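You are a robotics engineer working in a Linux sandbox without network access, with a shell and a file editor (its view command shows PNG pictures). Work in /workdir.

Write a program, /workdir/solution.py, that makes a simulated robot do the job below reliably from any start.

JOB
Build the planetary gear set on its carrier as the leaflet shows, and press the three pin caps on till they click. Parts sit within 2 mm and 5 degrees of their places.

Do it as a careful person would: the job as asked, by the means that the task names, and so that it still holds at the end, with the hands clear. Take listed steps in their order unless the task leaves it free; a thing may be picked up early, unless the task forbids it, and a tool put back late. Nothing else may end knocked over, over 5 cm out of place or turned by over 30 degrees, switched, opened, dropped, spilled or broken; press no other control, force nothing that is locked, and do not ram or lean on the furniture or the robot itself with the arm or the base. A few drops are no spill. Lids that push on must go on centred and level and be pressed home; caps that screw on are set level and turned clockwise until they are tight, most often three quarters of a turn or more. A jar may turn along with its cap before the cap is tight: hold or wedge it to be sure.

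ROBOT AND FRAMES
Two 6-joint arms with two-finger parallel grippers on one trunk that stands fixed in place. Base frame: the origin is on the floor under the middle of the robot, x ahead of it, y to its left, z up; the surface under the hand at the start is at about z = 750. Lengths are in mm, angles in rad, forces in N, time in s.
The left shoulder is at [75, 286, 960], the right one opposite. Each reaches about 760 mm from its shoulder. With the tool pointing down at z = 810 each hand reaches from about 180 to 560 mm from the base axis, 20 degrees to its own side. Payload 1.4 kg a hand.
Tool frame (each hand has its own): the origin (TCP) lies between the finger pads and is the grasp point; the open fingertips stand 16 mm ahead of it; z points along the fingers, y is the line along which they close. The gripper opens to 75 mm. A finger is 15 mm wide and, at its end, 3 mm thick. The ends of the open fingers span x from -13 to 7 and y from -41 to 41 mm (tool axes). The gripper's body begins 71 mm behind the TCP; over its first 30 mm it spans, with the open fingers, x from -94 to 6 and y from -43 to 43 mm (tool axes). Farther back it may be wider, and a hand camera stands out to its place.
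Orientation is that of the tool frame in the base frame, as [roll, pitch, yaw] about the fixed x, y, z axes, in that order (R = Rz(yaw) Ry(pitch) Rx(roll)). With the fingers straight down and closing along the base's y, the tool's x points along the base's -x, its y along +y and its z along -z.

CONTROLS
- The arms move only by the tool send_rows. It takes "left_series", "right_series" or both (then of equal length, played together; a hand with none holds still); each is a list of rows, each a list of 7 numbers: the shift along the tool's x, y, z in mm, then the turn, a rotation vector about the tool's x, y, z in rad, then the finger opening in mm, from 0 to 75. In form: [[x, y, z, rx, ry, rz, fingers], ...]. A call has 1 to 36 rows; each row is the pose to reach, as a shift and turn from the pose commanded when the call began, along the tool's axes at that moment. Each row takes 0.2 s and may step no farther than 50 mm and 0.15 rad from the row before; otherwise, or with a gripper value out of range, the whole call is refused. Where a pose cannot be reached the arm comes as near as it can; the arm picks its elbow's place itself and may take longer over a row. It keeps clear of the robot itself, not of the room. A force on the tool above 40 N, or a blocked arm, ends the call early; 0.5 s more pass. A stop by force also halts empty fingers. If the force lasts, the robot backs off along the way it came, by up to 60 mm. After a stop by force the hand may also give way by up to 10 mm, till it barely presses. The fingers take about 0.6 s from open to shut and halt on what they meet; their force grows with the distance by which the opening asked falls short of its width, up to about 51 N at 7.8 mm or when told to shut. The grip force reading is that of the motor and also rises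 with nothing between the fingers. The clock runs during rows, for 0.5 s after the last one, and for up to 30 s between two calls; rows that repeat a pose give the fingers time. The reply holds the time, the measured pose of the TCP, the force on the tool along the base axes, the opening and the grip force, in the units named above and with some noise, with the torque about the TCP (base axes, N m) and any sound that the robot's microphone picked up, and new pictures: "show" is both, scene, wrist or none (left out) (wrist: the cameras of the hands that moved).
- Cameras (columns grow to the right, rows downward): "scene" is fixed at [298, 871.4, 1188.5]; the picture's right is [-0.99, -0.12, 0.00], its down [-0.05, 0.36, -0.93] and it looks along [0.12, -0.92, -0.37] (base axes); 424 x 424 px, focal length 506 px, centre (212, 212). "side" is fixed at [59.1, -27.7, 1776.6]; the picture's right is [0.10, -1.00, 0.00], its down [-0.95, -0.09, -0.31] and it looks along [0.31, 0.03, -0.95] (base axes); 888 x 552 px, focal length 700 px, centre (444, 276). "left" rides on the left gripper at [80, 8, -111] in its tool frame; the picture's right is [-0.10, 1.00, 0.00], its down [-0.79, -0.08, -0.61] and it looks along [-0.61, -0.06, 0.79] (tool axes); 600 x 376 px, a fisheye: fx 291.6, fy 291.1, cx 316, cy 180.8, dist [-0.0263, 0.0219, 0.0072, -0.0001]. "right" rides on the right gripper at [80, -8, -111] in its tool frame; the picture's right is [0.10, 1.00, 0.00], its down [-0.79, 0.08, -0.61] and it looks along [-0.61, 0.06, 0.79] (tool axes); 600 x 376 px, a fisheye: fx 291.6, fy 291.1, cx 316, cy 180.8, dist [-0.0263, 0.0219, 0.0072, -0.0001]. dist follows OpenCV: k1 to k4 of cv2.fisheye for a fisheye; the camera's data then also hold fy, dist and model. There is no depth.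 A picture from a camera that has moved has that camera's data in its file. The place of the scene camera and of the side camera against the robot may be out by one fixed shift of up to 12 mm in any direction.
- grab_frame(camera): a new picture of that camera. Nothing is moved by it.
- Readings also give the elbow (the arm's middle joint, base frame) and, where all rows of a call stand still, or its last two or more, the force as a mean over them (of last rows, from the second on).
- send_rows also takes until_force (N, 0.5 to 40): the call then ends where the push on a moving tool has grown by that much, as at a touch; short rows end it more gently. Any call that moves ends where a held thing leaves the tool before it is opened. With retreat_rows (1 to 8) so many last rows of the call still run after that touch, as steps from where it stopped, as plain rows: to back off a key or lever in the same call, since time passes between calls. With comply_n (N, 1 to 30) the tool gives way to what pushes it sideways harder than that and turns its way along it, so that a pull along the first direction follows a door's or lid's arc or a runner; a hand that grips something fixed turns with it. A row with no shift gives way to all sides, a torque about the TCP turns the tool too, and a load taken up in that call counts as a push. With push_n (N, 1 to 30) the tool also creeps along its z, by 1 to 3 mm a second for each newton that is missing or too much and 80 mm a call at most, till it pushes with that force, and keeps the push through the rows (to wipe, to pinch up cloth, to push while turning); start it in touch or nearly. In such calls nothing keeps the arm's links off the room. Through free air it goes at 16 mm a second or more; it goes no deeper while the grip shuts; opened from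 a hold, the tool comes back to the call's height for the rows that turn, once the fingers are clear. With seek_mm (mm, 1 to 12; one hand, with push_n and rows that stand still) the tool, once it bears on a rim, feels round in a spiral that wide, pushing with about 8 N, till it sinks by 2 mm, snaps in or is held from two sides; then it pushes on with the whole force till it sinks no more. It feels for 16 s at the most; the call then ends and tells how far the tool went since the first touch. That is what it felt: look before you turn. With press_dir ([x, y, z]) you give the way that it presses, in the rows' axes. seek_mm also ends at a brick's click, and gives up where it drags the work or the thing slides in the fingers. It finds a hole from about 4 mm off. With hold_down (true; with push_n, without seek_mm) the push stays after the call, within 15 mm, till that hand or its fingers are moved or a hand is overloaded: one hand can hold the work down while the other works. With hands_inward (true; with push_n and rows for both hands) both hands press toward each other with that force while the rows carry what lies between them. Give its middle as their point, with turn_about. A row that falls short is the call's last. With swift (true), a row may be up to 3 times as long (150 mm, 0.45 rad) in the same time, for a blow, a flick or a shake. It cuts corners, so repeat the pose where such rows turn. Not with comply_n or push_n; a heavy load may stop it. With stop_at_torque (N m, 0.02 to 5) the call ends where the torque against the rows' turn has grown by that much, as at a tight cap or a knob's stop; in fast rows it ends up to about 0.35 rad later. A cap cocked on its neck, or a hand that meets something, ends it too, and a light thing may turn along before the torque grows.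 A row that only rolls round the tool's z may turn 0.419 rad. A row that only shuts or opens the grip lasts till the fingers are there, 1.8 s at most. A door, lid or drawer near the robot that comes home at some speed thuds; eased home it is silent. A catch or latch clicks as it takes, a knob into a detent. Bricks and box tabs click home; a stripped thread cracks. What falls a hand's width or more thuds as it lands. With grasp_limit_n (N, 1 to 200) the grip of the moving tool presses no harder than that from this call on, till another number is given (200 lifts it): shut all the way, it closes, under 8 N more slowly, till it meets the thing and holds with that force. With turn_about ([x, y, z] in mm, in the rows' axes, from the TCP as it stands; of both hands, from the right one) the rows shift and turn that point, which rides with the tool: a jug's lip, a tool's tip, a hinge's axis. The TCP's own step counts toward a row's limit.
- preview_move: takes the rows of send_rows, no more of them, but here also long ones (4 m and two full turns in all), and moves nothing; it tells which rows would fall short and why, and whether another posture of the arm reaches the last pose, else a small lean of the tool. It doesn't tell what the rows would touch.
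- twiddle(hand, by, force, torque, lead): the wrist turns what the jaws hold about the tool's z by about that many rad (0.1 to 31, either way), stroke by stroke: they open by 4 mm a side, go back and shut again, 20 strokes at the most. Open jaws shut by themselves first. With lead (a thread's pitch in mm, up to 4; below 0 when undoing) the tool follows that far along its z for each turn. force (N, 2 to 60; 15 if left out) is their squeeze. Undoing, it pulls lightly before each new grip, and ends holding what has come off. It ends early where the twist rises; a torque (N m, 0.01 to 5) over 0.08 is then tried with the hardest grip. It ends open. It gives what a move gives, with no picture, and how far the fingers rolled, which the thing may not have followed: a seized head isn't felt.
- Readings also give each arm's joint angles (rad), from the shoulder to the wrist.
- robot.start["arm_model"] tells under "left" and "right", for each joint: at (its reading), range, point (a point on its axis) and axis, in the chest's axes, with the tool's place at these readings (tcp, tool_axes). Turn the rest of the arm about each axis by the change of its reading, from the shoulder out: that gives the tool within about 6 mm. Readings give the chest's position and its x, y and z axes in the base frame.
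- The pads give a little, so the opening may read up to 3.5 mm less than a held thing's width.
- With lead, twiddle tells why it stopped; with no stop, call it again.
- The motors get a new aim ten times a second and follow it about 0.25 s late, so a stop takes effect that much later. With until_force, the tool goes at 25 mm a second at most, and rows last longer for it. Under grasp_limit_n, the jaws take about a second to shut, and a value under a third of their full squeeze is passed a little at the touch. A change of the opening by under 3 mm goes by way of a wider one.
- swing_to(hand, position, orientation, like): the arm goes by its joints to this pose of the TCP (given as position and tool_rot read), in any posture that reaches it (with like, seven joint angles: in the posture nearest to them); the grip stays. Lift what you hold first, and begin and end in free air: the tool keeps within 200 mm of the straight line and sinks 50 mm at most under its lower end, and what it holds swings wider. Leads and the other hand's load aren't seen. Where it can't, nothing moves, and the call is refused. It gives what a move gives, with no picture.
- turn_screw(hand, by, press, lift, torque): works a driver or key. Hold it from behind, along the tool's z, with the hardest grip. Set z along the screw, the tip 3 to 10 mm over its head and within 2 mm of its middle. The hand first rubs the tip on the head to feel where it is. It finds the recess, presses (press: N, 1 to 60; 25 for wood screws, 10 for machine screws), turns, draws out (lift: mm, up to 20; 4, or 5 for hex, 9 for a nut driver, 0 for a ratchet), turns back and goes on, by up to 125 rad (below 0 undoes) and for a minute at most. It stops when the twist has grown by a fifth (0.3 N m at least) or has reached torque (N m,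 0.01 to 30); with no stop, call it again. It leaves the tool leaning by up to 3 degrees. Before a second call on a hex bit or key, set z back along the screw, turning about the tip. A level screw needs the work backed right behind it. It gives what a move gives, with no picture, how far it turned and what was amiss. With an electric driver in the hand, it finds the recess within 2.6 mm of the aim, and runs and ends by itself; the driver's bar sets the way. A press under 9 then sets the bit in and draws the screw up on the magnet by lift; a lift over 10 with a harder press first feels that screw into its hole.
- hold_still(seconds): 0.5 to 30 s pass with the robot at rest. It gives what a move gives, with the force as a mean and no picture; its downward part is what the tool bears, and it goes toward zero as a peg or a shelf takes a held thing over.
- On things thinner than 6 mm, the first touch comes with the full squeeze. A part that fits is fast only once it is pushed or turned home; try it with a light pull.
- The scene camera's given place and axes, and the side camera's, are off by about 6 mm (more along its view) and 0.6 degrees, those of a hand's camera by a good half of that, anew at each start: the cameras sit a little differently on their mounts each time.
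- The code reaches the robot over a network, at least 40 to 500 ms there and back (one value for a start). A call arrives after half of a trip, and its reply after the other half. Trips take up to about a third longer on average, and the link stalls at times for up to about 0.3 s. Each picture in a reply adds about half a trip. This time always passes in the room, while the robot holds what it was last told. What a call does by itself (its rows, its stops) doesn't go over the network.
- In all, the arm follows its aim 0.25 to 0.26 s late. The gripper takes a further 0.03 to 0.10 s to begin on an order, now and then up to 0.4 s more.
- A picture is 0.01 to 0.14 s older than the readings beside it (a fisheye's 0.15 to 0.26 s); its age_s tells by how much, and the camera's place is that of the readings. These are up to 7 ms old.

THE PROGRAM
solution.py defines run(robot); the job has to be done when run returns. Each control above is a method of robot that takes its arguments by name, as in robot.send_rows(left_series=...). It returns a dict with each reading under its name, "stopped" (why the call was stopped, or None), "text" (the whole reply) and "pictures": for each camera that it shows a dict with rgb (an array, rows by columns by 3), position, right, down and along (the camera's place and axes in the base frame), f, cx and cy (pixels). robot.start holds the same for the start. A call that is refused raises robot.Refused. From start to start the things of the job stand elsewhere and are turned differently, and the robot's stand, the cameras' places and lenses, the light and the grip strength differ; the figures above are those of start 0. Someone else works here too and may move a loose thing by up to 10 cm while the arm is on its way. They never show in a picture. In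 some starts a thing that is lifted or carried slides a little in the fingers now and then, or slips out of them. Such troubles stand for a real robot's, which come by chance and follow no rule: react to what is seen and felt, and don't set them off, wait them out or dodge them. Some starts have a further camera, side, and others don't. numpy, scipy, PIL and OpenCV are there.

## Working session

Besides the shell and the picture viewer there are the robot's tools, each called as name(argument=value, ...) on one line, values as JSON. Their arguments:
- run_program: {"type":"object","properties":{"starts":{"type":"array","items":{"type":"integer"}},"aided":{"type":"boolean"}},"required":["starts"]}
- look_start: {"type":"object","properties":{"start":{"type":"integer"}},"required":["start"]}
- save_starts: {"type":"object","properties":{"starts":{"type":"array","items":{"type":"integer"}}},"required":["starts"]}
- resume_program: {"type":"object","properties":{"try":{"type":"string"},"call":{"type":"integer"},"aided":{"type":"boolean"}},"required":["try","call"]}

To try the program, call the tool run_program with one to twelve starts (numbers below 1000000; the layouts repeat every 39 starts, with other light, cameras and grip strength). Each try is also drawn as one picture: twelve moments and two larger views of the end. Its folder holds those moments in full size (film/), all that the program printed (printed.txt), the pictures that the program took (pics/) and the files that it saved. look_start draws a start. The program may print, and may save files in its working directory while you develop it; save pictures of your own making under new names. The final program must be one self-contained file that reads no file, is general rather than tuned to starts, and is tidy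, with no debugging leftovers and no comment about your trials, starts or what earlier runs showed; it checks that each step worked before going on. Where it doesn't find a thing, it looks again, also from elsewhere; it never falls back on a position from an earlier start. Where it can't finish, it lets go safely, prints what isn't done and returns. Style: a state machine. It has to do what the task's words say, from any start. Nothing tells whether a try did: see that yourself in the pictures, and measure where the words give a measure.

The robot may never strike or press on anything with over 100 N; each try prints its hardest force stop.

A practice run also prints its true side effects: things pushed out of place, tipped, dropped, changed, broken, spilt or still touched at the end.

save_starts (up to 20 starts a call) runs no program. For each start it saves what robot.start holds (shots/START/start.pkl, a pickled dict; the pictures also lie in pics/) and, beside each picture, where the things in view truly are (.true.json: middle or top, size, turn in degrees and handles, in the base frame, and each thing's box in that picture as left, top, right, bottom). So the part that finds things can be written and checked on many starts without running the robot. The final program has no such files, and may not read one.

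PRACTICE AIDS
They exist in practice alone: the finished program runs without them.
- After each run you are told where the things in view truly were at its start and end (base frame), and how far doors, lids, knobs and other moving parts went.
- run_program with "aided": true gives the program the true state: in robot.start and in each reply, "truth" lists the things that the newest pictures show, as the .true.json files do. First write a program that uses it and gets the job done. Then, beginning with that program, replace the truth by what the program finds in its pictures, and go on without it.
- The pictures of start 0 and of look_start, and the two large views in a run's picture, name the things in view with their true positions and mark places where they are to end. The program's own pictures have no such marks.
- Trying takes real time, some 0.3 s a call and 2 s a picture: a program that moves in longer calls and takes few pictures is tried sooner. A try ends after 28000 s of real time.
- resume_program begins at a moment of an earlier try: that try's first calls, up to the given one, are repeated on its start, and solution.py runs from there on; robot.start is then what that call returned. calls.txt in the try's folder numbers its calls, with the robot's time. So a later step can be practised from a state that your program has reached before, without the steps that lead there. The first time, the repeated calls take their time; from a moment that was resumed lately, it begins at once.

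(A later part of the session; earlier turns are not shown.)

```bash
cd /workdir && cat src/40_world.py src/50_arm.py
```

```text
# ---------------------------------------------------------------- map and calibration

@dataclass(eq=False)
class Part:
    kind: Kind
    pose: np.ndarray
    belief: float = 0.0     # rises with each sighting, falls when its place is seen empty
    present: bool = True
    trusted: bool = False   # whether the calibration may rest on it
    handed: bool = False    # whether it has been set down on its way
    shape: Kind = None      # its kind's, together with what has been built onto it
    normals: list = field(default_factory=list)     # pairs of axes that look alike from where it was seen

    def __post_init__(self):
        self.shape = self.kind

    def build_on(self, step):
        self.shape = replace(self.shape, edges=self.shape.edges + tuple(e.moved(step.seat) for e in step.kind.edges),
                             solids=self.shape.solids + tuple(s.moved(step.seat) for s in step.kind.solids))

    @property
    def place(self):
        return self.pose[:2, 3]

    @property
    def slant(self):
        """The turn out of the level that agrees best with the last sightings."""
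        pairs = np.array(self.normals[-4:] or [(UP, UP)])
        options = pairs.reshape(-1, 3)
        misses = length(options[:, None, None] - pairs).min(2).sum(1) + 0.15 * length(options - UP)
        return turn_from_upright(options[misses.argmin()])

    @property
    def aslant(self):
        return length(self.slant) > 15 * DEG

    @property
    def perched(self):
        """Whether it lies on or against something."""
        return self.aslant or self.pose[2, 3] > TABLE + 4


@dataclass(eq=False)
class Shot:
    """One picture's lines of sight to points of parts."""
    hand: str
    reading: np.ndarray
    effects: np.ndarray     # of the arm's errors on the tool's pose
    drift: np.ndarray = field(default_factory=lambda: np.zeros(6))
    sights: list = field(default_factory=list)


class Mat:
    """Where the table has been seen bare. Anything else is taken to be the higher the wider it is."""
    CELL = 2.0
    CORNER = np.array([120.0, -560.0])
    CELLS = np.dstack([CORNER + CELL * np.dstack(np.mgrid[:340, :560]), np.full((340, 560), TABLE)])

    def __init__(self):
        self.bare = self.weight = self.room = self.depth = np.zeros(self.CELLS.shape[:2], np.float32)

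    def note(self, view, cues):
        """Average a view in; near and new ones count the most."""
        foreign, _, _, clear = cv2.split(cv2.remap(cues, view.project(self.CELLS).astype(np.float32), None, cv2.INTER_LINEAR))
        distance = length(self.CELLS - view.eye)
        shown = (clear > 0.99) & past_stand(self.CELLS, view.eye) & (distance < min(380.0, 2 * (view.eye[2] - TABLE)))
        weight = shown * (250 / distance) ** 4
        share = weight / (self.weight + weight + 1e-9)
        self.bare = np.float32(self.bare + share * ((foreign < 0.42) - self.bare))
        self.weight = np.minimum(self.weight + weight, 3.0)

    def vacate(self, part):
        self.bare = np.maximum(self.bare, length(self.CELLS[..., :2] - part.place) < part.kind.radius + 3)

    def refresh(self, parts):
        """Work out the distances to and into what is neither bare mat nor one of these parts."""
        known = np.uint8(self.bare > 0.3)
        for part in parts:
            row, column = np.round((part.place - self.CORNER) / self.CELL).astype(int)
            cv2.circle(known, (int(column), int(row)), int((part.kind.radius + 5) / self.CELL), 1, -1)
        known = cv2.morphologyEx(known, cv2.MORPH_CLOSE, np.ones((3, 3), np.uint8))
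        self.room, self.depth = (self.CELL * cv2.distanceTransform(mask, cv2.DIST_L2, 3) for mask in (known, 1 - known))

    def at(self, layer, points):
        return sample(layer, (points[..., 1::-1] - self.CORNER[::-1]) / self.CELL)

    def clearance(self, points):
        above = points[:, 2] - TABLE - 12 - 1.4 * np.minimum(self.at(self.depth, points), 60)
        return np.maximum(self.at(self.room, points) + 3 - self.at(self.depth, points), above).min()


class World:
    """The parts' places and the arms' errors, adjusted together to agree with all pictures.

    An arm's errors are offsets of its joints, its base and its tool. What these leave
    unexplained in a picture (play, sag) is that picture's drift.
    """
    ERROR_SPREAD = np.r_[np.array([1.5, 1.5, 1.5, 2, 2, 3]) * DEG,
                         spread_of(2, 2, 0.3 * DEG, 0.1 * DEG), spread_of(1.5, 1.5, 0.4 * DEG, 0.4 * DEG)]
    DRIFT_SPREAD = spread_of(1.4, 1.3, 0.35 * DEG, 0.2 * DEG)
    SIGHT_SPREAD = 0.0016

    def __init__(self):
        self.errors = {hand: np.zeros(len(self.ERROR_SPREAD)) for hand in HANDS}
        self.mounts, self.parts, self.shots, self.mat = {}, [], [], Mat()
        self.failures = []      # places and headings at which the hand has failed in this step

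    def standing(self):
        return [part for part in self.parts if part.present]

    def of_kind(self, kind):
        return sorted((p for p in self.parts if p.kind is kind and p.present), key=lambda p: -p.belief)

    def tool_pose(self, shot):
        return nudged(shot.reading, shot.effects @ self.errors[shot.hand] + shot.drift)

    def add_sight(self, shot, view, part, pose):
        """Note that the shot shows the part at this pose."""
        if part.kind is CARRIER:
            points = np.vstack([polar(58, np.arange(6) * np.pi / 3), PINS + PIN_TOP * UP])
        else:
            points = np.array([part.kind.height * UP])
        if part.kind.folds == 3 or part.kind is CARRIER:
            turn = yaw_of(part.pose) - yaw_of(pose)
            pose = pose @ upright([0, 0, 0], turn - wrapped(turn, 2 * np.pi / 3))
        if part.kind is WASHER:
            sight, axis = unit(view.eye - pose[:3, 3]), pose[:3, 2]
            part.normals.append((axis, 2 * (axis @ sight) * sight - axis))
        rays = unit(carry(inverse(view.camera) @ pose, points))
        shot.sights += [(part, point, ray) for point, ray in zip(points, rays)]

    def turn(self, part, angle):
        """Note that a part has been turned; earlier sightings stay with the points that they were of."""
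        part.pose = part.pose @ upright([0, 0, 0], angle)
        for shot in self.shots:
            shot.sights = [(owner, point @ spin(angle * UP) if owner is part else point, ray) for owner, point, ray in shot.sights]

    def adjust(self, rounds=2):
        """Least squares over all shots, with each shot's drift eliminated on the way."""
        parts = [part for part in self.parts if part.trusted]
        shots = [shot for shot in self.shots if any(part.trusted for part, _, _ in shot.sights)]
        size = len(self.ERROR_SPREAD)
        spread = np.concatenate([self.ERROR_SPREAD] * 2 + [[100, 100, 6 if p.kind is WASHER else 0.01, 1] for p in parts])
        rests = [rest_height(p.kind) + p.aslant * p.kind.radius * np.sin(length(p.slant)) for p in parts]
        for _ in range(rounds):
            normal = np.diag(spread ** -2.0)
            offsets = [[0, 0, part.pose[2, 3] - rest, 0] for part, rest in zip(parts, rests)]
            pull = -normal @ np.concatenate([self.errors[hand] for hand in HANDS] + offsets)
            drifts = []
            for shot in shots:
                miss, by_drift, by_rest = self._misses(shot, parts, len(spread))
                inner = np.linalg.inv(by_drift.T @ by_drift + np.diag(self.DRIFT_SPREAD ** -2.0))
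                link, own = by_drift.T @ by_rest, -by_drift.T @ miss - shot.drift / self.DRIFT_SPREAD ** 2
                normal += by_rest.T @ by_rest - link.T @ inner @ link
                pull += -by_rest.T @ miss - link.T @ inner @ own
                drifts.append((inner @ own, inner @ link))
            step = np.linalg.solve(normal, pull)
            for shot, (own, link) in zip(shots, drifts):
                shot.drift = shot.drift + own - link @ step
            for index, hand in enumerate(HANDS):
                self.errors[hand] = self.errors[hand] + step[index * size:(index + 1) * size]
            for part, (x, y, z, yaw) in zip(parts, step[2 * size:].reshape(-1, 4)):
                part.pose = nudged(part.pose, np.array([x, y, z, 0, 0, yaw]))

    def _misses(self, shot, parts, unknowns):
        """By how much the shot's lines of sight miss their points, and the slopes of that."""
        tool, size = self.tool_pose(shot), len(self.ERROR_SPREAD)
        camera = tool @ self.mounts[shot.hand]
        owners, points, rays = zip(*(sight for sight in shot.sights if sight[0].trusted))
        origins = np.array([part.pose[:3, 3] for part in owners])
        points = np.array([carry(part.pose, point) for part, point in zip(owners, points)])
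        rays, offsets = np.array(rays) @ camera[:3, :3].T, points - camera[:3, 3]
        across = (np.eye(3) - rays[:, :, None] * rays[:, None]) / (length(offsets) * self.SIGHT_SPREAD)[:, None, None]
        miss = np.einsum("nij,nj->ni", across, offsets)
        if shot.drift.any():
            trust = 1 / np.sqrt(1 + (length(miss) / 3) ** 2)
            across, miss = across * trust[:, None, None], miss * trust[:, None]
        by_drift = -(across @ lever(points - tool[:3, 3])).reshape(-1, 6)
        by_rest = np.zeros((len(by_drift), unknowns))
        first = HANDS.index(shot.hand) * size
        by_rest[:, first:first + size] = by_drift @ shot.effects
        for row, (part, slopes) in enumerate(zip(owners, across @ lever(points - origins))):
            first = 2 * size + 4 * parts.index(part)
            by_rest[3 * row:3 * row + 3, first:first + 4] = slopes[:, [0, 1, 2, 5]]
        return miss.ravel(), by_drift, by_rest


# ---------------------------------------------------------------- an arm

SHOULDER_ROOM = 70.0        # the robot keeps a hand this far from the axis of its own shoulder
OPEN_HAND = hand_points(FULL_OPEN)
STIFFNESS = np.array([80, 80, 80, 10, 10, 10]) * 1000.0      # of the joints, N mm per rad


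def under_stand(reading):
    """By how much a tool pose would have to rise for the hand to keep clear of the robot's stand."""
    points = carry(reading, OPEN_HAND)
    return np.max(STAND_TOP - points[points[:, 0] < STAND_FRONT, 2], initial=0.0)


class Setback(Exception):
    """A step did not work out; it may be tried again."""


class Arm:
    """One arm, moved by true poses: its readings corrected by the world's calibration.

    Its aim is the pose commanded, reckoned as the reading that this would lead to in free air.
    """

    def __init__(self, robot, hand, world):
        self.robot, self.hand, self.world = robot, hand, world
        self.chain = Chain(robot.start, hand)
        self.drift, self.sway_angle, self.clicked = np.zeros(6), 0.0, False
        self._note(robot.start)
        self.aim, self.order, self.barred = self.reading, FULL_OPEN, []
        lens = robot.start["pictures"][hand]
        axes = Rotation.from_matrix(np.transpose([lens["right"], lens["down"], lens["along"]])).as_matrix()
        self.given_mount = world.mounts[hand] = inverse(self.reading) @ frame(axes, lens["position"])

    def _note(self, reply):
        axes = Rotation.from_euler("xyz", reply[self.hand + "_tool_rot"]).as_matrix()
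        self.reading = frame(axes, reply[self.hand + "_position"])
        self.angles = np.array(reply[self.hand + "_joint angles"])[Chain.JOINTS]
        self.opening = reply[self.hand + "_width"]
        self.force = np.array(reply[self.hand + "_contact_force"])
        self.clicked |= any(word in str(reply.get("heard", "")) for word in ("snap", "click"))

    def effects(self, angles):
        """How the errors of joints, base and tool change the tool's pose."""
        pose, by_joints = self.chain.forward(angles)
        by_base = np.vstack([lever(pose[:3, 3] - self.chain.base)[0], np.eye(6)[3:]])
        return np.hstack([by_joints, by_base, np.kron(np.eye(2), pose[:3, :3])])

    def error(self, angles):
        return self.effects(angles) @ self.world.errors[self.hand] + self.drift

    @property
    def pose(self):
        return nudged(self.reading, self.error(self.angles))

    def angles_for(self, goal):
        """The joint readings at which the tool is truly at goal, or None."""
        angles = self.chain.solve(goal)
        for _ in range(2):
            if angles is not None:
                angles = self.chain.solve(nudged(goal, -self.error(angles)), angles)
        return angles

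    def slack(self, goal):
        return self.chain.slack(self.angles_for(goal))

    def reaches(self, goal, slack):
        """Whether the tool gets there with the hand clear of the robot's stand and of the arm's own shoulder."""
        if self.slack(goal) < slack or any(stride(goal, barred, 10) < 2 for barred in self.barred):
            return False
        reading = self.reading_for(goal)
        return not under_stand(reading) and length((carry(reading, OPEN_HAND) - self.chain.base)[:, :2]).min() > SHOULDER_ROOM

    def overhead(self, pose, height):
        """The joint readings for a pose raised to a height, and drawn in if that is too far; or None."""
        inwards = unit((self.chain.base - pose[:3, 3]) * [1, 1, 0])
        for back in (0, 15, 30, 50):
            angles = self.angles_for(nudged(pose, np.r_[back * inwards + max(0.0, height - pose[2, 3]) * UP, 0, 0, 0]))
            if self.chain.slack(angles) > 0.02:
                return angles
        return None

    def reading_for(self, goal):
        angles = self.angles_for(goal)
        if angles is None:
            raise Setback("a pose is out of reach")
        return self.chain.forward(angles)[0]

    def send(self, aims, **options):
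        """Play these commanded poses and return the last reply."""
        aims = [pose for last, aim in zip([self.aim, *aims], aims) for pose in straight(last, aim, 45)]
        for first in range(0, len(aims), 36):
            batch = aims[first:first + 36]
            rows = [[*map(float, change_to(inverse(self.aim) @ aim, np.eye(4))), self.order] for aim in batch]
            reply = self.robot.send_rows(**{self.hand + "_series": rows}, **options)
            self._note(reply)
            self.aim = batch[-1]
            if reply["stopped"] or ("out of reach" in reply["text"] and stride(self.aim, self.reading, 20) > 1):
                self.aim = self.reading
                raise Setback(reply["stopped"] or "the arm did not get there")
        return reply

    def line_to(self, aim, pace):
        return straight(self.aim, aim, pace)

    def shift(self, offset, pace):
        self.send(self.line_to(nudged(self.aim, np.r_[offset, 0, 0, 0]), pace))

    def relax(self):
        """Take the load off whatever the tool bears on."""
        self.send(self.line_to(self.reading, 12))

    def pushing(self, reading, force, point):
        """The aim at which a point of the tool, held up at this reading, pushes with a force."""
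        pose, slopes = self.chain.forward(self.angles)
        torques = slopes.T @ np.r_[force, np.cross(pose[:3, :3] @ point, force)]
        return self.chain.forward(self.angles + torques / STIFFNESS)[0] @ inverse(pose) @ reading

    def softness(self, point):
        """How far the aim has to sink for each newton of a push straight down."""
        return self.reading[2, 3] - self.pushing(self.reading, -UP, point)[2, 3]

    def swayed(self, aim, row, sway):
        """A row's aim, swaying through the middle in ever new directions to free the joints from their friction."""
        self.sway_angle += 17 * DEG
        return frame(aim[:3, :3], aim[:3, 3] + polar(sway * np.sin(row * np.pi / 3), self.sway_angle))

    def wiggle(self, aim, sway=2.0):
        change = change_to(aim, self.aim)
        self.send([self.swayed(nudged(self.aim, change * row / 12), row, sway) for row in range(1, 13)])

    def descend(self, goal, free=0.0, push=3.0, sway=2.0, point=FINGERTIP):
        """Wiggle down to goal, or until a point of the tool bears on something with push newtons.

        Down to the height free over goal nothing is in the way, and the aim learns from what
        the readings miss it by. Returns the height over goal at which it ends.
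        """
        wanted = self.reading_for(goal)
        height = self.reading[2, 3] - wanted[2, 3]
        lag = 0.0 if height > free else max(0.0, self.reading[2, 3] - self.aim[2, 3])
        while height > 0.8 and lag < (push - 0.3) * self.softness(point):
            step = np.clip(height - free if height > free + 2.5 else height, 2.5, 7.0)
            aim = raised(wanted, self.aim[2, 3] - wanted[2, 3] - step)
            if lag > 3:
                step = min(step, push * self.softness(point) - lag + 1)
                aim = self.pushing(raised(wanted, height), -UP * (lag + step) / self.softness(point), point)
            self.wiggle(aim, sway)
            steering, before, height = height > free + 0.5, height, self.reading[2, 3] - wanted[2, 3]
            lag = max(0.0, lag + step - (before - height))
            if steering and lag < 2:
                self.aim = nudged(self.aim, change_to(raised(self.reading, -lag), self.aim) * [0.7, 0.7, 1, 0.7, 0.7, 0.7])
            note("descend", change_to(self.reading, wanted)[:3], change_to(self.reading, wanted)[3:] / DEG, "lead", change_to(self.aim, self.reading)[:3], "lag %.1f" % lag, self.force)
        return height

    def rock(self, goal, point, tilt, twist):
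        """Bear down on a part that is held up over goal, tilting it round and round. Returns its height afterwards."""
        wanted = self.reading_for(goal)
        level = raised(wanted, self.reading[2, 3] - wanted[2, 3])
        pivot, start, aims = carry(level, point), self.sway_angle, []
        for row in range(1, 25):
            turn = polar(tilt * min(3, row, 24 - row) / 3, start + row * np.pi / 6, twist * np.sin(row * np.pi / 6))
            for share in (1, 0.6, 0.3, 0):
                aim = self.pushing(frame(spin(share * turn), pivot) @ frame(at=-pivot) @ level, -3 * UP, point)
                if self.chain.slack(self.chain.solve(aim, self.angles)) > 0.02:
                    break
            aims.append(self.swayed(aim, row, 5))
        self.send(aims)
        note("rock", change_to(self.reading, wanted)[:3], change_to(self.reading, wanted)[3:] / DEG, "lead", change_to(self.aim, self.reading)[:3], self.force)
        return self.reading[2, 3] - wanted[2, 3]

    def swing(self, stops, pace):
        """The rows' poses from one set of joint readings to another, without a dip and over the stand."""
        poses = [self.chain.forward(angles)[0] for angles in np.linspace(*stops, 81)]
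        floor, index = np.linspace(poses[0][2, 3], poses[-1][2, 3], 81), np.arange(81)
        needs = [max(under_stand(pose), z - pose[2, 3]) for pose, z in zip(poses, floor)]
        poses = [raised(pose, np.max(needs - 2.0 * abs(index - k))) for k, pose in enumerate(poses)]
        rows = np.cumsum([0] + [stride(b, a, pace) for a, b in zip(poses, poses[1:])])
        return [poses[k] for k in np.searchsorted(rows, np.linspace(0, rows[-1], int(rows[-1]) + 2) - 1e-9)]

    def travel(self, goal, height, pace=35):
        """Go to a pose by way of the given height, swinging by the joints up there."""
        if length(self.aim[:3, 3] - self.reading[:3, 3]) > 12:
            self.relax()
        stops = [self.angles if self.pose[2, 3] > height else self.overhead(self.pose, height)]
        self.drift = np.zeros(6)
        stops.append(self.overhead(goal, height))
        if any(angles is None for angles in stops):
            raise Setback("the way is out of reach")
        swing = self.swing(stops, pace)
        self.barred.append(goal)
        self.send(self.line_to(swing[0], pace) + swing[1:] + straight(swing[-1], self.reading_for(goal), pace))
        self.barred.pop()

    def grip(self, opening):
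        self.order = float(np.clip(opening, 0, FULL_OPEN))
        self.send([self.aim] * 2)

    def look(self):
        """A new picture, and the shot that its sightings go into."""
        return self.view_of(self.send([self.aim], show="wrist")["pictures"][self.hand])

    def view_of(self, picture):
        axes = Rotation.from_matrix(np.transpose([picture["right"], picture["down"], picture["along"]])).as_matrix()
        self.reading = frame(axes, picture["position"]) @ inverse(self.given_mount)
        shot = Shot(self.hand, self.reading, self.effects(self.angles))
        return View(picture, self.pose, self.world.mounts[self.hand], self.opening), shot
```

```bash
cd /workdir && cat src/55_scout.py src/60_plan.py
```

```text
# ---------------------------------------------------------------- looking around

WORKPLACE = np.array([420.0, 65.0, TABLE + DISC_HEIGHT])      # where the hands first look for the carrier
CALIBRATION_VIEWS = ((330, 0, 0), (260, 0, 0), (240, 50, 0), (240, -50, 0), (250, 20, 30), (250, -20, 25),
                     (300, 30, 0), (300, -30, 0), (300, 0, 20))                   # distance, askew, least lean
SURVEY_ROWS = ((150, 0), (255, 0), (350, 8), (395, 25))       # the camera's x and the hand's lean
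SURVEY_LINES = {"left": (60, 240, 420), "right": (0, -160, -330)}


def viewpoint(arm, eye, heading, lean):
    axes = tool_axes(heading, lean)
    return frame(axes, eye - axes @ arm.world.mounts[arm.hand][:3, 3])


def vantage(arm, target, distance, askew=0.0, least_lean=0, floor=SAFE_HEIGHT):
    """The reachable tool pose with a view of a point that is most like the one asked for, or None."""
    out = target - arm.chain.base
    for turn, lean in product((0, 40, -40, 80, -80), least_lean + np.r_[0:41:5, -10, -20]):
        heading, slant = np.arctan2(out[1], out[0]) + askew + turn * DEG, (lean + 23) * DEG
        pose = viewpoint(arm, target - distance * polar(np.sin(slant), heading, -np.cos(slant)), heading, lean * DEG)
        pose = raised(pose, max(0.0, floor - pose[2, 3], under_stand(nudged(pose, np.array([-20, 0, -20, 0, 0, 0])))))
        if past_stand(target - [18, 0, 0], carry(pose, arm.given_mount[:3, 3])) and arm.reaches(pose, 0.08):
            return pose
    return None


def top_view(view):
    """The top view of the piece of table that a view shows best."""
    height = view.eye[2] - TABLE
    ahead = unit(view.camera[:2, 2])
    return TopView(view, view.eye[:2] + 0.65 * height * ahead, int(min(0.95 * height, 240)))


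def track_carrier(view, carrier, blockers=()):
    """Fit the carrier with what has been built on it; it may have been turned a little on its stand."""
    spread = spread_of(4, 3, 1 * DEG, 1.5 * DEG)
    fit = fit_shape(view, carrier.shape, carrier.pose, spread, 8, blockers)
    pose = best_turn(view, carrier.shape, fit.pose, 12, blockers)
    if abs(wrapped(yaw_of(pose) - yaw_of(fit.pose))) > 1 * DEG:
        turned = fit_shape(view, carrier.shape, pose, spread, 2, blockers)
        if turned.support > max(0.4, fit.support + 0.1):
            return turned
    return fit


def follow_turn(world, carrier, fit):
    angle = wrapped(yaw_of(fit.pose) - yaw_of(carrier.pose))
    if abs(angle) > 1.5 * DEG and fit.support > 0.4:
        say("carrier turned %.1f" % (angle / DEG))
        world.turn(carrier, angle)


def learn_from(arm, view, shot):
    """Adjust map and calibration to a new shot, and take its drift as the arm's."""
    world = arm.world
    world.shots.append(shot)
    world.adjust()
    if any(part.trusted for part, _, _ in shot.sights):
        arm.drift = shot.drift
    view.tool = arm.pose


def observe(arm):
    """Take a picture and bring the map up to date with it. Returns the parts that it shows."""
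    world = arm.world
    view, shot = arm.look()
    top, carrier, shown = top_view(view), world.of_kind(CARRIER)[0], {}
    fit = fit_shape(view, carrier.shape, carrier.pose, spread_of(4, 3, 1 * DEG, 1.5 * DEG), 8)
    items = []
    if fit.good(0.5, 0.3):
        world.add_sight(shot, view, carrier, fit.pose)
        items.append((carrier.shape, fit.pose, "%.2f" % fit.support))
    for kind, fit in detect(top, KINDS[1:], [(carrier.shape, carrier.pose)]):
        if length(fit.pose[:2, 3] - carrier.place) < 80:
            continue
        items.append((kind, fit.pose, "%s %.2f" % (kind.name[:3], fit.support)))
        sight = fit.pose[:3, 3] - view.eye
        part = next((p for p in world.of_kind(kind) if p not in shown and
                     length(np.cross(unit(sight), p.pose[:3, 3] - view.eye)) < 5 + 0.035 * length(sight)), None)
        if part is None:
            part = Part(kind, upright([*fit.pose[:2, 3], TABLE], yaw_of(fit.pose)))
            world.parts.append(part)
        else:
            part.trusted = True
        world.add_sight(shot, view, part, fit.pose)
        shown[part] = min(1.0, (fit.support - 0.42) / 0.22)
    keep("observe", view, *items)
    for part in world.standing():
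        weight = min(2.0, (280 / length(part.pose[:3, 3] - view.eye)) ** 2)
        if part in shown:
            part.belief = min(part.belief + weight * shown[part], 4.0)
        elif part is not carrier and top.would_show(part):
            part.belief -= 0.6 * weight
            part.present = part.belief > 0
    learn_from(arm, view, shot)
    world.mat.note(view, top.cues)
    return shown


def calibrate_camera(arm, views):
    """Set the camera's place on the hand by where its pictures show the open fingers."""
    lens = dict(views[0].lens, rgb=np.mean([view.rgb for view in views], 0))
    fit = fit_fingers(View(lens, np.eye(4), arm.given_mount, views[0].opening))
    note("mount", arm.hand, fit.pose[:3, 3], fit.support)
    if fit.support > 0.45:
        views[-1].mount = arm.world.mounts[arm.hand] = inverse(fit.pose) @ arm.given_mount


def calibrate_arm(arm, carrier):
    """View the carrier from several sides, finding it first if need be. Returns it."""
    world, views, sightings = arm.world, [], 0
    arm.order = FULL_OPEN
    for index, (distance, askew, lean) in enumerate(CALIBRATION_VIEWS):
        target = carrier.pose[:3, 3] if carrier else WORKPLACE + polar(70.0 * (index > 0), 2.4 * index)
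        pose = vantage(arm, target, distance if sightings else 330, askew * DEG, lean, SAFE_HEIGHT + 20)
        if pose is None or sightings == 6:
            continue
        arm.travel(pose, SAFE_HEIGHT + 20)
        view, shot = arm.look()
        views.append(view)
        calibrate_camera(arm, views)
        found = detect(TopView(view, target[:2], 130 if sightings else 200), [CARRIER])
        note("calib", arm.hand, index, [(f.pose[:3, 3], f.support) for _, f in found])
        keep("calib", view, *[(CARRIER, f.pose, "%.2f" % f.support) for _, f in found])
        for _, fit in found[:1]:
            if carrier is None:
                carrier = Part(CARRIER, upright([*fit.pose[:2, 3], rest_height(CARRIER)], yaw_of(fit.pose)), 9, trusted=True)
                world.parts.append(carrier)
            world.add_sight(shot, view, carrier, fit.pose)
            learn_from(arm, view, shot)
            sightings += 1
    if sightings < 2:
        raise Setback("the carrier is not in sight")
    return carrier


def survey_side(arm, round_=0):
    """Observe the arm's half of the table; each round looks from other places."""
    shift = polar(45.0 * (round_ > 0), 2.4 * round_, -12.0 * round_)
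    arm.order = FULL_OPEN
    for line, y in enumerate(SURVEY_LINES[arm.hand]):
        for x, lean in SURVEY_ROWS[::1 if line % 2 else -1]:
            pose = viewpoint(arm, shift + [x, y, 1000], 0, lean * DEG)
            if arm.reaches(pose, 0.05):
                arm.travel(pose, SAFE_HEIGHT)
                observe(arm)


# ---------------------------------------------------------------- choosing a grip

LEANS = np.array([0, 10, -10, 20, -20, 30, -30, 40, 50, 52]) * DEG
AROUND = np.arange(0, 360, 10) * DEG
CARRY_HEIGHT = 852.0                       # nothing on the table reaches so high
HANDOVER = np.array([320.0, 20.0])         # a place that both arms reach well
STOP_COST = 3.0
FINGER_ROOM = 5.0                          # gap on either side of a part between open fingers


@dataclass(frozen=True)
class Grip:
    """A way of standing the hand over an upright part."""
    kind: Kind
    lean: float
    heading: float
    side: int = 0           # on which side of the tool the axis of a part gripped aside lies
    cost: float = 0.0

    def pose(self, part_pose):
        """The tool's pose; the part's axis crosses the pads where they reach lowest."""
        hold, axes = self.kind.hold, tool_axes(self.heading, self.lean)
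        overlap = min(3.0, 0.75 * (self.kind.height - hold.tips))
        slope, way = abs(np.tan(self.lean)) + 1e-6, 1 if self.lean >= 0 else -1
        ahead = way * np.clip(overlap * (1 / slope - slope) / 2, 0, 7)
        corner = carry(upright(part_pose[:3, 3], self.heading), [-ahead, -self.side * hold.aside, hold.tips])
        return frame(axes, corner - axes @ (FINGERTIP * [way, 1, 1]))

    @property
    def carry_height(self):
        """The tool's height at which both it and the part clear everything."""
        return max(SAFE_HEIGHT, CARRY_HEIGHT + self.pose(np.eye(4))[2, 3])


def crowding(world, points, obstacles):
    """A cost for hand points that come close to parts, to the stand or to anything else on the table."""
    gaps = [solid.clearance(carry(inverse(part.pose), points)) for part in obstacles for solid in part.shape.solids]
    gaps.append(max(-2.0, world.mat.clearance(points)))
    return float(np.sum(np.maximum(0, 1 - np.array(gaps) / 7) ** 2) * 4 + 50 * (min(gaps[:-1], default=1) < 0.5))


def grips_at(arm, kind, part_pose, lean, side, headings, obstacles):
    """The grips at a place that the arm can reach, the roomiest first."""
    points = hand_points(kind.hold.width + 2 * FINGER_ROOM)
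    near = [part for part in obstacles if length(part.place - part_pose[:2, 3]) < part.kind.radius + 170]
    out = part_pose[:3, 3] - arm.chain.base
    grips = []
    for heading in headings:
        askew = abs(wrapped(heading - np.arctan2(out[1], out[0])))
        if askew < 105 * DEG:
            grip = Grip(kind, lean, heading, side)
            pose = grip.pose(part_pose)
            cost = crowding(arm.world, carry(pose, points), near) + 0.3 * askew ** 2
            cost += 12 * (not past_stand(part_pose[:3, 3] - [8, 0, 0], carry(raised(pose, 25), arm.given_mount[:3, 3])))
            cost += 6 * sum(length(place - part_pose[:2, 3]) < 12 and abs(wrapped(heading - failed)) < 25 * DEG
                            for place, failed in arm.world.failures)
            grips.append(replace(grip, cost=cost))
    for grip in sorted(grips, key=lambda grip: grip.cost):
        pose = grip.pose(part_pose)
        above = [raised(pose, 38)]
        if part_pose[2, 3] > TABLE + 25:
            above = [raised(pose, 56), raised(replace(grip, lean=lean - 7 * DEG).pose(part_pose), 25)]
        if (grip.cost < 40 and arm.reaches(pose, 0.1) and all(arm.slack(high) > 0.03 for high in above)
                and arm.overhead(pose, grip.carry_height) is not None):
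            yield grip


@dataclass
class Route:
    """How one arm takes a part from where it is to a goal: its seat, or a stop on the table."""
    arm: Arm
    pick: Grip
    put: Grip
    goal: np.ndarray
    cost: float

    @property
    def final(self):
        return self.goal[2, 3] > TABLE + 1


def plan_route(arms, part, goal):
    """The best route of one of the arms for a part to the goal pose, or None."""
    kind, final, best = part.kind, goal[2, 3] > TABLE + 1, None
    turned, slant = final and kind is SPIDER, part.slant
    uphill = np.arctan2(slant[0], -slant[1]) + np.array([0, 180, 10, 190, -10, 170]) * DEG
    approaches = uphill if part.aslant else AROUND
    for lean, arm, side in product(LEANS, arms, (-1, 1) if kind.hold.aside else (0,)):
        awkward = (lean / ((15 if final else 25) * DEG)) ** 2 + (lean < 0)
        if best and best.cost < awkward:
            continue
        obstacles = [other for other in arm.world.standing() if other is not part and other.belief > 1]
        for pick in islice(grips_at(arm, kind, part.pose, lean, side, approaches, obstacles), 12 if turned else 1):
            headings = pick.heading + yaw_of(goal) - yaw_of(part.pose) + np.arange(3) * 2 * np.pi / 3 if turned else AROUND
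            for put in islice(grips_at(arm, kind, goal, lean, side, headings, obstacles), 1):
                cost = awkward + pick.cost + put.cost
                if not best or cost < best.cost:
                    best = Route(arm, pick, put, goal, cost)
    return best


def free_spots(world, kind, near):
    """Poses on the table where a part can be set down with room around it, the handiest first."""
    places = np.stack(np.meshgrid(np.arange(260.0, 500, 12), np.arange(-300.0, 400, 12)), -1).reshape(-1, 2)
    gaps = [length(places - part.place) - part.kind.radius - 20 * (part.kind is CARRIER) for part in world.standing()]
    room = np.min(gaps + [world.mat.at(world.mat.room, places)], 0) - kind.radius
    score = np.where(room > 14, np.minimum(room, 40) - length(places - near) / 8, -np.inf)
    while np.isfinite(score.max()):
        place = places[score.argmax()]
        yield upright([*place, TABLE])
        score[length(places - place) < 70] = -np.inf


def plan(arms, part, seat):
    """The route straight to the seat or, where that is awkward, to a stop on the way."""
    world = arms[0].world
    world.mat.refresh(world.standing())
    direct = None if part.kind is WASHER and part.perched else plan_route(arms, part, seat)
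    if direct and (part.handed or direct.cost < STOP_COST + 1):
        return direct
    for spot in islice(free_spots(world, part.kind, HANDOVER), 6):
        first = plan_route(arms, part, spot)
        second = first and plan_route(arms, replace(part, pose=spot, normals=[]), seat)
        if second:
            return direct if direct and direct.cost < first.cost + STOP_COST + second.cost else first
    return direct
```

```bash
cd /workdir && cat src/70_handle.py src/80_job.py src/debug.py dev_run.py build.sh
```

```text
# ---------------------------------------------------------------- handling a part

SEATED = 4.0                # a part that stops this near its seat is on it
SNAP_LIMIT = 32.0           # the hardest push on a cap
ATTEMPTS = ((0, 0, 0), (0, 0, 1), (2, 0, -1), (-2, 0, 0.5), (0, 0, -0.5))      # ahead, aside, share of the twist


@dataclass
class Load:
    """A part in the fingers."""
    arm: Arm
    kind: Kind
    grip: Grip
    held: np.ndarray        # its pose in the tool's frame

    def still_there(self):
        return self.arm.opening > 4

    def check(self):
        if not self.still_there():
            raise Setback(f"the {self.kind.name} has slipped out")

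    def tool_for(self, grip, pose, height=0.0, turn=0.0):
        """The tool's pose that brings the part to this height over a pose."""
        heading = grip.heading + turn
        if self.kind is SPIDER and pose[2, 3] > TABLE + 1:
            heading -= wrapped(yaw_of(frame(tool_axes(grip.heading, grip.lean)) @ self.held) - yaw_of(pose), 2 * np.pi / 3)
        axes = tool_axes(heading, grip.lean)
        return frame(axes, pose[:3, 3] + height * UP - axes @ self.held[:3, 3])

    def gauge(self):
        """See how the part lies in the fingers while it still stands where it was."""
        view, _ = self.arm.look()
        fit = fit_shape(view, self.kind, view.tool @ self.held, spread_of(2, 0.2, 0.7 * DEG, 2 * DEG), 8)
        moved = change_to(inverse(view.tool) @ fit.pose, self.held)
        note("gauge", moved[:3], moved[3:] / DEG, "%.2f %.2f" % (fit.support, fit.seen)); keep("gauge " + self.kind.name, view, (self.kind, fit.pose, "%.2f" % fit.support))
        if fit.support > 0.25:
            self.held = inverse(view.tool) @ fit.pose

    def watch(self, carrier=None):
        """See whether the part has slid down in the fingers and, in the same picture, where the hand is over the carrier."""
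        self.check()
        view, _ = self.arm.look()
        pose, spread = view.tool @ self.held, spread_of(0.3, 2, 0.7 * DEG, 1 * DEG)
        fits = [fit_shape(view, self.kind, raised(pose, -slide), spread, 2) for slide in (0, 3, 6, 9)]
        fit = max(fits, key=lambda fit: fit.support - 0.12 * (pose[2, 3] - fit.pose[2, 3] > 3.5))
        items = [(self.kind, fit.pose, "%.2f" % fit.support)]
        note("held", " ".join("%.1f:%.2f" % (f.pose[2, 3] - pose[2, 3], f.support) for f in fits), change_to(fit.pose, pose)[:2], change_to(fit.pose, pose)[3:] / DEG)
        if fit.support > 0.3 and pose[2, 3] - fit.pose[2, 3] > 3.5:
            self.held = inverse(view.tool) @ fit.pose
            say("SLID")
        if carrier:
            fit = track_carrier(view, carrier, [(view.tool @ self.held, self.kind.solids)])
            items.append((carrier.shape, fit.pose, "%.2f" % fit.support))
            note("carrier", change_to(fit.pose, carrier.pose)[:3], change_to(fit.pose, carrier.pose)[3:] / DEG, "%.2f %.2f" % (fit.support, fit.seen))
            if fit.good(0.3, 0.1):
                follow_turn(self.arm.world, carrier, fit)
                self.arm.drift = self.arm.drift + change_to(carrier.pose @ inverse(fit.pose) @ view.tool, view.tool)
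        keep("held " + self.kind.name, view, *items)

    def release(self):
        self.arm.relax()
        self.arm.grip(max(self.kind.hold.width, self.arm.opening) + 8)


def pick_up(arm, grip, part):
    """Close the fingers on a part where a last look shows it."""
    kind = part.kind
    seen = part.pose if part.perched else upright([*part.place, TABLE], yaw_of(part.pose))
    arm.order = kind.hold.width + 2 * FINGER_ROOM
    arm.travel(raised(grip.pose(seen), kind.height - kind.hold.tips + 17 + 12 * part.aslant), SAFE_HEIGHT)
    if not part.aslant:
        view, _ = arm.look()
        fit = fit_shape(view, kind, seen, spread_of(4, 0.5, 0.5 * DEG, 3 * DEG), 10)
        keep("pre " + kind.name, view, (kind, fit.pose, "%.2f" % fit.support))
        note("pregrasp", kind.name, change_to(fit.pose, seen)[:3], "%.2f %.2f" % (fit.support, fit.seen))
        if fit.support < 0.22:
            raise Setback(f"the {kind.name} is no longer there")
        seen = upright([*fit.pose[:2, 3], seen[2, 3]], yaw_of(fit.pose))
    goal = grip.pose(seen)
    if kind is WASHER:
        left = arm.descend(raised(goal, -6), free=10, push=2.5, sway=1.2) - 6
        note("table touched at %.2f" % left)
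    elif arm.descend(goal, sway=1.5) > 4:
        raise Setback(f"the fingers met something on their way round the {kind.name}")
    load = Load(arm, kind, grip, inverse(arm.pose) @ seen)
    arm.grip(0)
    load.held[1, 3] = grip.side * kind.hold.aside
    if kind is RING:
        load.held[0, 3] = (inverse(goal) @ seen)[0, 3] - 4
    note("gripped", arm.opening, change_to(arm.pose, goal)[:3], "held", load.held[:3, 3])
    if abs(arm.opening - kind.hold.width + 1) > 3.5:
        load.release()
        raise Setback(f"the fingers did not close on the {kind.name}")
    load.gauge()
    return load


def set_down(load, grip, spot):
    """Stand the part on the table. Returns its pose."""
    arm = load.arm
    arm.travel(load.tool_for(grip, spot, 18), grip.carry_height)
    load.watch()
    arm.descend(load.tool_for(grip, spot, -6), free=10, push=2, sway=1.2, point=load.held[:3, 3])
    load.check()
    pose = arm.pose @ load.held
    load.release()
    return upright([*pose[:2, 3], TABLE], yaw_of(pose))


def feel_for_pin(load, hover):
    """Push a part with a wide bore against the pin inside it from three sides. Returns how far off the pin is."""
    arm, point = load.arm, load.held[:3, 3]
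    arm.descend(hover, free=11, point=point)
    wanted, places = arm.reading_for(hover), []
    for way in polar(1, np.arange(3) * 2 * np.pi / 3):
        arm.wiggle(arm.pushing(nudged(wanted, np.r_[4 * way, 0, 0, 0]), 1.2 * way - UP, point))
        places.append(carry(arm.reading, point) - carry(wanted, point))
    note("felt", *places, np.mean(places, 0))
    return np.mean(places, 0) * [1, 1, 0]


def lower(load, goal, free):
    """Lower the part towards a goal, rocking it wherever it is held up. Returns the height at which it ends."""
    arm, point, hold, stalls = load.arm, load.held[:3, 3], load.kind.hold, 0
    height = arm.descend(goal, free, point=point)
    while height > SEATED + 3 and stalls < 2:
        say("  blocked at %.1f" % (height - 3), change_to(arm.pose, raised(goal, 3))[:2])
        before, height = height, arm.rock(goal, point, hold.tilt * DEG, hold.twist * DEG)
        if height < before - 2.5:
            height = arm.descend(goal, np.inf, point=point)
        else:
            stalls += 1
    load.check()
    return height


def press(load):
    """Push a cap down until it clicks. Returns whether it did."""
    arm = load.arm
    level = arm.reading
    for force in np.arange(6, SNAP_LIMIT, 2.5):
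        if not arm.clicked:
            arm.send(arm.line_to(arm.pushing(level, -force * UP, load.held[:3, 3]), 3))
            note("press", force, arm.pose[:3, 3], arm.force)
    return arm.clicked


def insert(load, grip, carrier, step):
    """Lower the part onto its seat; where it does not go in, lift it and try a little aside."""
    arm, kind, entry = load.arm, load.kind, step.entry - step.seat[2]
    arm.travel(load.tool_for(grip, carrier.pose @ upright(step.seat), entry + 19), grip.carry_height)
    arm.clicked = False
    for ahead, aside, turn in ATTEMPTS:
        load.watch(carrier)
        arm.descend(load.tool_for(grip, carrier.pose @ upright(step.seat), entry + 8))
        load.watch(carrier)
        seat, turn = carrier.pose @ upright(step.seat), turn * kind.hold.twist * DEG
        target, free = nudged(seat, np.r_[spin(grip.heading * UP) @ [ahead, aside, 0], 0, 0, 0]), entry + 4
        if kind is PLANET:
            target, free = nudged(seat, np.r_[feel_for_pin(load, load.tool_for(grip, seat, 23, turn)), 0, 0, 0]), np.inf
        goal = load.tool_for(grip, target, -3, turn)
        height = lower(load, goal, free) - 3
        say("  lowered to %.1f" % height, change_to(arm.pose, load.tool_for(grip, seat, 0, turn))[:3], arm.force)
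        if height < SEATED and (kind is not CAP or press(load)):
            return
        arm.relax()
        arm.wiggle(raised(arm.aim, entry + 19 - height))
    raise Setback(f"the {kind.name} does not go in")


def on_seat(arm, carrier, step):
    """Whether a new picture shows the step's part on its seat. A planet is known by the washer that it hides."""
    kind, view = step.kind, arm.look()[0]
    base = track_carrier(view, carrier, [(carrier.pose @ upright(step.seat), kind.solids)])
    follow_turn(arm.world, carrier, base)
    seat = base.pose @ upright(step.seat)
    if kind is PLANET:
        washer = carry(seat, polar(10.3, AROUND))
        orange = sample(view.cues()[..., TopView.ORANGE], view.project(washer))
        note("seated?", kind.name, "base %.2f" % base.support, "shown %.2f orange %.2f" % (view.shows(washer).mean(), np.mean(orange > 0.5)))
        keep("after " + kind.name, view, (carrier.shape, base.pose), (kind, seat))
        return view.shows(washer).mean() > 0.6 and np.mean(orange > 0.5) < 0.1
    fit = fit_shape(view, kind, seat, spread_of(0.3, 1.5, 0.5 * DEG, 1 * DEG), 2, [(base.pose, carrier.shape.solids)])
    note("seated?", kind.name, "base %.2f" % base.support, "%.1f:%.2f %.2f" % (fit.pose[2, 3] - seat[2, 3], fit.support, fit.seen))
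    keep("after " + kind.name, view, (carrier.shape, base.pose), (kind, fit.pose, "%.2f" % fit.support))
    return fit.support > 0.25 and fit.pose[2, 3] - seat[2, 3] < SEATED


# ---------------------------------------------------------------- the job

PATIENCE = 10               # setbacks borne in one step
MISSES = 6                  # parts of the map that may fail to show before the table is surveyed anew
SURVEYS = 3                 # such surveys for one step


class Job:
    """The state machine: each state is a method that returns the next one."""

    def __init__(self, robot):
        self.robot, self.world = robot, World()
        self.arms = [Arm(robot, hand, self.world) for hand in HANDS]
        self.steps, self.parked, self.clues = list(LEAFLET), [], []
        self.setbacks = self.misses = self.surveys = 0
        self.carrier = self.part = self.route = self.load = None

    def run(self):
        state = resumed(self) or self.calibrate
        while state:
            try:
                checkpoint(self, state)
                state = state()
            except (Setback, self.robot.Refused, np.linalg.LinAlgError) as trouble:
                print("Setback:", trouble); note("SETBACK", trouble)
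                self.setbacks += 1
                state = self.recover if self.setbacks < PATIENCE + 3 else self.give_up if self.setbacks < PATIENCE + 6 else None

    @property
    def seat(self):
        return self.carrier.pose @ upright(self.steps[0].seat)

    def park(self, arm):
        if arm not in self.parked:
            side = 1 if arm.hand == "left" else -1
            arm.travel(frame(tool_axes(side * 30 * DEG, 10 * DEG), [280, side * 420, 1000]), SAFE_HEIGHT)
            self.parked.append(arm)

    def use(self, arm):
        """Clear the way for this arm."""
        for other in self.arms:
            if other is not arm:
                self.park(other)
        self.parked = [other for other in self.parked if other is not arm]
        return arm

    def look_at(self, arm, target, distance, askew=0.0):
        """Observe a point from above, if the arm can. Returns the parts that it saw."""
        pose = vantage(arm, target, distance, askew)
        if pose is None:
            return []
        self.use(arm).travel(pose, SAFE_HEIGHT)
        if arm.order < FULL_OPEN:
            arm.grip(FULL_OPEN)
        return observe(arm)

    def all_found(self, kind):
        return sum(part.belief > 1 for part in self.world.of_kind(kind)) >= sum(step.kind is kind for step in self.steps)

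    # ------------------------------------------------------------ states

    def calibrate(self):
        for arm in self.arms:
            self.carrier = calibrate_arm(self.use(arm), self.carrier)
        return self.survey

    def survey(self):
        for arm in reversed(self.arms):
            survey_side(self.use(arm), self.surveys)
        for p in sorted(self.world.standing(), key=lambda p: p.kind.name): note("map", p.kind.name, p.pose[:3, 3], "%.1f" % p.belief, p.slant / DEG)
        return self.choose

    def choose(self):
        """Settle on the part for the next step."""
        if not self.steps:
            return self.finish
        if self.setbacks >= PATIENCE:
            return self.give_up
        if self.clues:
            return self.search
        for self.part in self.world.of_kind(self.steps[0].kind) if self.misses < MISSES else ():
            self.route = plan(self.arms, self.part, self.seat)
            if self.route:
                return self.inspect
        self.misses, self.surveys = 0, self.surveys + 1
        say("SURVEY for", self.steps[0].kind.name)
        return self.survey if self.surveys <= SURVEYS else self.give_up

    def search(self):
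        """Look round the place where a part was lost."""
        target = np.array([*self.clues.pop(), TABLE])
        say("SEARCH", self.steps[0].kind.name, target)
        arm = min(self.arms, key=lambda arm: length(target - arm.chain.base) - 80 * (arm not in self.parked))
        for distance, askew in ((300, 0), (260, 45), (260, -45)):
            if not self.all_found(self.steps[0].kind):
                self.look_at(arm, target, distance, askew * DEG)
        return self.choose

    def inspect(self):
        """Make sure from close by that the part is what and where the map says; a washer's slant takes two views."""
        part, arm, sightings = self.part, self.route.arm, 0
        for askew in (0, 40, -40):
            sightings += part in self.look_at(arm, part.pose[:3, 3], 215, askew * DEG)
            sure = sightings > (part.kind is WASHER) and part.belief > 1.5
            if sure or not part.present:
                break
        note("inspected", part.kind.name, part.pose[:3, 3], "%.1f" % part.belief, part.slant / DEG, sightings)
        self.route = sure and plan(self.arms, part, self.seat)
        if self.route:
            return self.pick
        say("not confirmed", part.kind.name, part.place, "%.1f" % part.belief, sightings)
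        part.present, self.clues, self.misses = False, [part.place], self.misses + 1
        return self.choose

    def pick(self):
        r = self.route
        say("STEP", 15 - len(self.steps), self.part.kind.name, self.part.pose[:3, 3], r.arm.hand, "lean %.0f pick %.0f put %.0f" % (r.pick.lean / DEG, r.pick.heading / DEG, r.put.heading / DEG), "cost %.1f" % r.cost, "" if r.final else "via %s" % r.goal[:2, 3])
        arm, part = self.use(self.route.arm), self.part
        self.world.failures.append((part.place, self.route.pick.heading))
        self.load = pick_up(arm, self.route.pick, part)
        part.present = False
        self.world.mat.vacate(part)
        arm.relax()
        arm.shift(22 * UP, 6)
        self.load.check()
        return self.place if self.route.final else self.set_aside

    def set_aside(self):
        pose = set_down(self.load, self.route.put, self.route.goal)
        self.world.parts.append(Part(self.load.kind, pose, belief=5, handed=True))
        self.load = None
        return self.choose

    def place(self):
        load, arm, step = self.load, self.load.arm, self.steps[0]
        self.world.failures.append((self.seat[:2, 3], self.route.put.heading))
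        insert(load, self.route.put, self.carrier, step)
        load.release()
        self.load = None
        arm.shift((step.entry - step.seat[2] + 20) * UP, 8)
        return self.check

    def check(self):
        """See that the part has stayed on its seat, from other sides if need be."""
        step, arm = self.steps[0], self.route.arm
        arm.grip(FULL_OPEN)
        seen = on_seat(arm, self.carrier, step)
        for askew in (0, 50, -50):
            pose = None if seen else vantage(arm, self.seat[:3, 3], 190, askew * DEG)
            if pose is not None:
                say("CHECK AGAIN")
                arm.travel(pose, SAFE_HEIGHT)
                seen = on_seat(arm, self.carrier, step)
        if not seen:
            self.clues = [self.carrier.place]
            raise Setback(f"the {step.kind.name} has not stayed on its seat")
        self.carrier.build_on(self.steps.pop(0))
        self.world.failures.clear()
        self.setbacks = self.misses = self.surveys = 0
        return self.choose

    def recover(self):
        """Get a hand that still holds its part rid of it, and begin the step anew."""
        load = self.load
        if load and load.still_there():
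            load.arm.relax()
            self.world.mat.refresh(self.world.standing())
            for spot in islice(free_spots(self.world, load.kind, self.part.place), 12):
                for grip in grips_at(load.arm, load.kind, spot, load.grip.lean, load.grip.side, AROUND, self.world.standing()):
                    self.route = Route(load.arm, load.grip, grip, spot, 0)
                    return self.set_aside
            raise Setback(f"there is no place for the {load.kind.name}")
        if load:
            self.clues, self.load = [self.part.place, load.arm.pose[:2, 3]], None
        return self.choose if self.carrier else self.calibrate

    def give_up(self):
        if self.load:
            load, self.load = self.load, None
            load.arm.descend(raised(load.arm.pose, TABLE - load.arm.pose[2, 3]), free=np.inf)
            load.release()
        return self.finish

    def finish(self):
        for arm in self.arms:
            self.park(arm)


def run(robot):
    job = Job(robot)
    job.run()
    for step in job.steps:
        print(f"Not done: a {step.kind.name} is not in its place")


# ---- development hooks
import pickle, time, io, os
LOG = []
np.set_printoptions(precision=2, suppress=True, linewidth=170)
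def bare(lens): return {k: v for k, v in lens.items() if k != 'rgb'}
class Spy:
    def __init__(s, r): s.r = r; s.start = r.start; s.Refused = r.Refused; s.n = 0
    def __getattr__(s, name):
        f = getattr(s.r, name)
        def call(**kw):
            o = f(**kw); s.n += 1
            for pic in o.get('pictures', {}).values(): pic['sum'] = int(pic['rgb'].sum(dtype=np.int64))
            LOG.append(dict(name=name, kw=kw, o=dict(o, pictures={k: bare(v) for k, v in o.get('pictures', {}).items()}), n=s.n, t=time.time()))
            extra = [l for l in o.get('text', '').split('\n') if not l.startswith(('time:', 'left_', 'right_', 'chest', 'left joints', 'right joints')) and l.strip()]
            if extra: note('   ', {k: v for k, v in kw.items() if 'series' not in k}, ' | '.join(extra)[:200])
            return o
        return call
def _names():
    g = globals(); d = {id(v): k for k, v in g.items() if isinstance(v, (type, Kind)) and k[0] != '_' and getattr(v, '__module__', __name__) == __name__}
    d.update({id(s): ('step', i) for i, s in enumerate(LEAFLET)}); return d
def dump(obj, path):
    names = _names()
    class P(pickle.Pickler):
        def persistent_id(s, o):
            if isinstance(o, Spy): return 'ROBOT'
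            return names.get(id(o))
    with open(path, 'wb') as f: P(f, 2).dump(obj)
def load(path, robot=None):
    class U(pickle.Unpickler):
        def persistent_load(s, k):
            if k == 'ROBOT': return robot
            if isinstance(k, tuple): return LEAFLET[k[1]]
            return globals()[k]
    return U(open(path, 'rb')).load()
VIEWS = []
def keep(tag, view, *items):
    """Remember a view with the shapes fitted in it."""
    VIEWS.append(dict(tag=tag, lens=bare(view.lens), tool=view.tool.copy(), mount=view.mount, opening=view.opening, items=list(items), n=LOG[-1]['n'] if LOG else 0))
def save(**kw): dump(dict(LOG=LOG, VIEWS=VIEWS, **kw), 'log.pkl')
NOTES = []
def note(*a, show=False):
    t = ' '.join(str(x) for x in a); t = '%d %s' % (LOG[-1]['n'] if LOG else 0, t)
    with open('notes.txt', 'a') as f: f.write(t + '\n')
    if show: print(t)
def say(*a): note('*', *a)
CK = None
def checkpoint(job, state):
    note('STATE', state.__name__)
    if state.__name__ in ('choose', 'place'): dump((job, state.__name__), 'ck_%d.pkl' % job.robot.n)
CK = None
def checkpoint(job, state):
    note('STATE', state.__name__)
    if state.__name__ in ('choose', 'place'): dump((job, state.__name__), 'ck_%d.pkl' % job.robot.n)
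def resumed(job): return getattr(job, job.resume) if hasattr(job, 'resume') else None
def run(robot):
    robot = Spy(robot); t = time.time()
    try:
        if CK:
            job, job.resume = load(CK, robot); robot.n = int(CK.split('_')[-1][:-4])
        else:
            job = Job(robot)
        job.run()
    finally:
        save(start=dict(robot.start, pictures={k: bare(v) for k, v in robot.start['pictures'].items()}), world=job.world); print('left to do', len(job.steps), 'real %.0f' % (time.time() - t))
#!/bin/bash
# build.sh [experiment.py]
cd /workdir; cat src/[0-9]*.py > core.py
if [ -n "$1" ]; then cat core.py src/debug.py "$@" > solution.py; else cp core.py solution.py; fi
python3 -c "import ast;ast.parse(open('/workdir/solution.py').read())"
```

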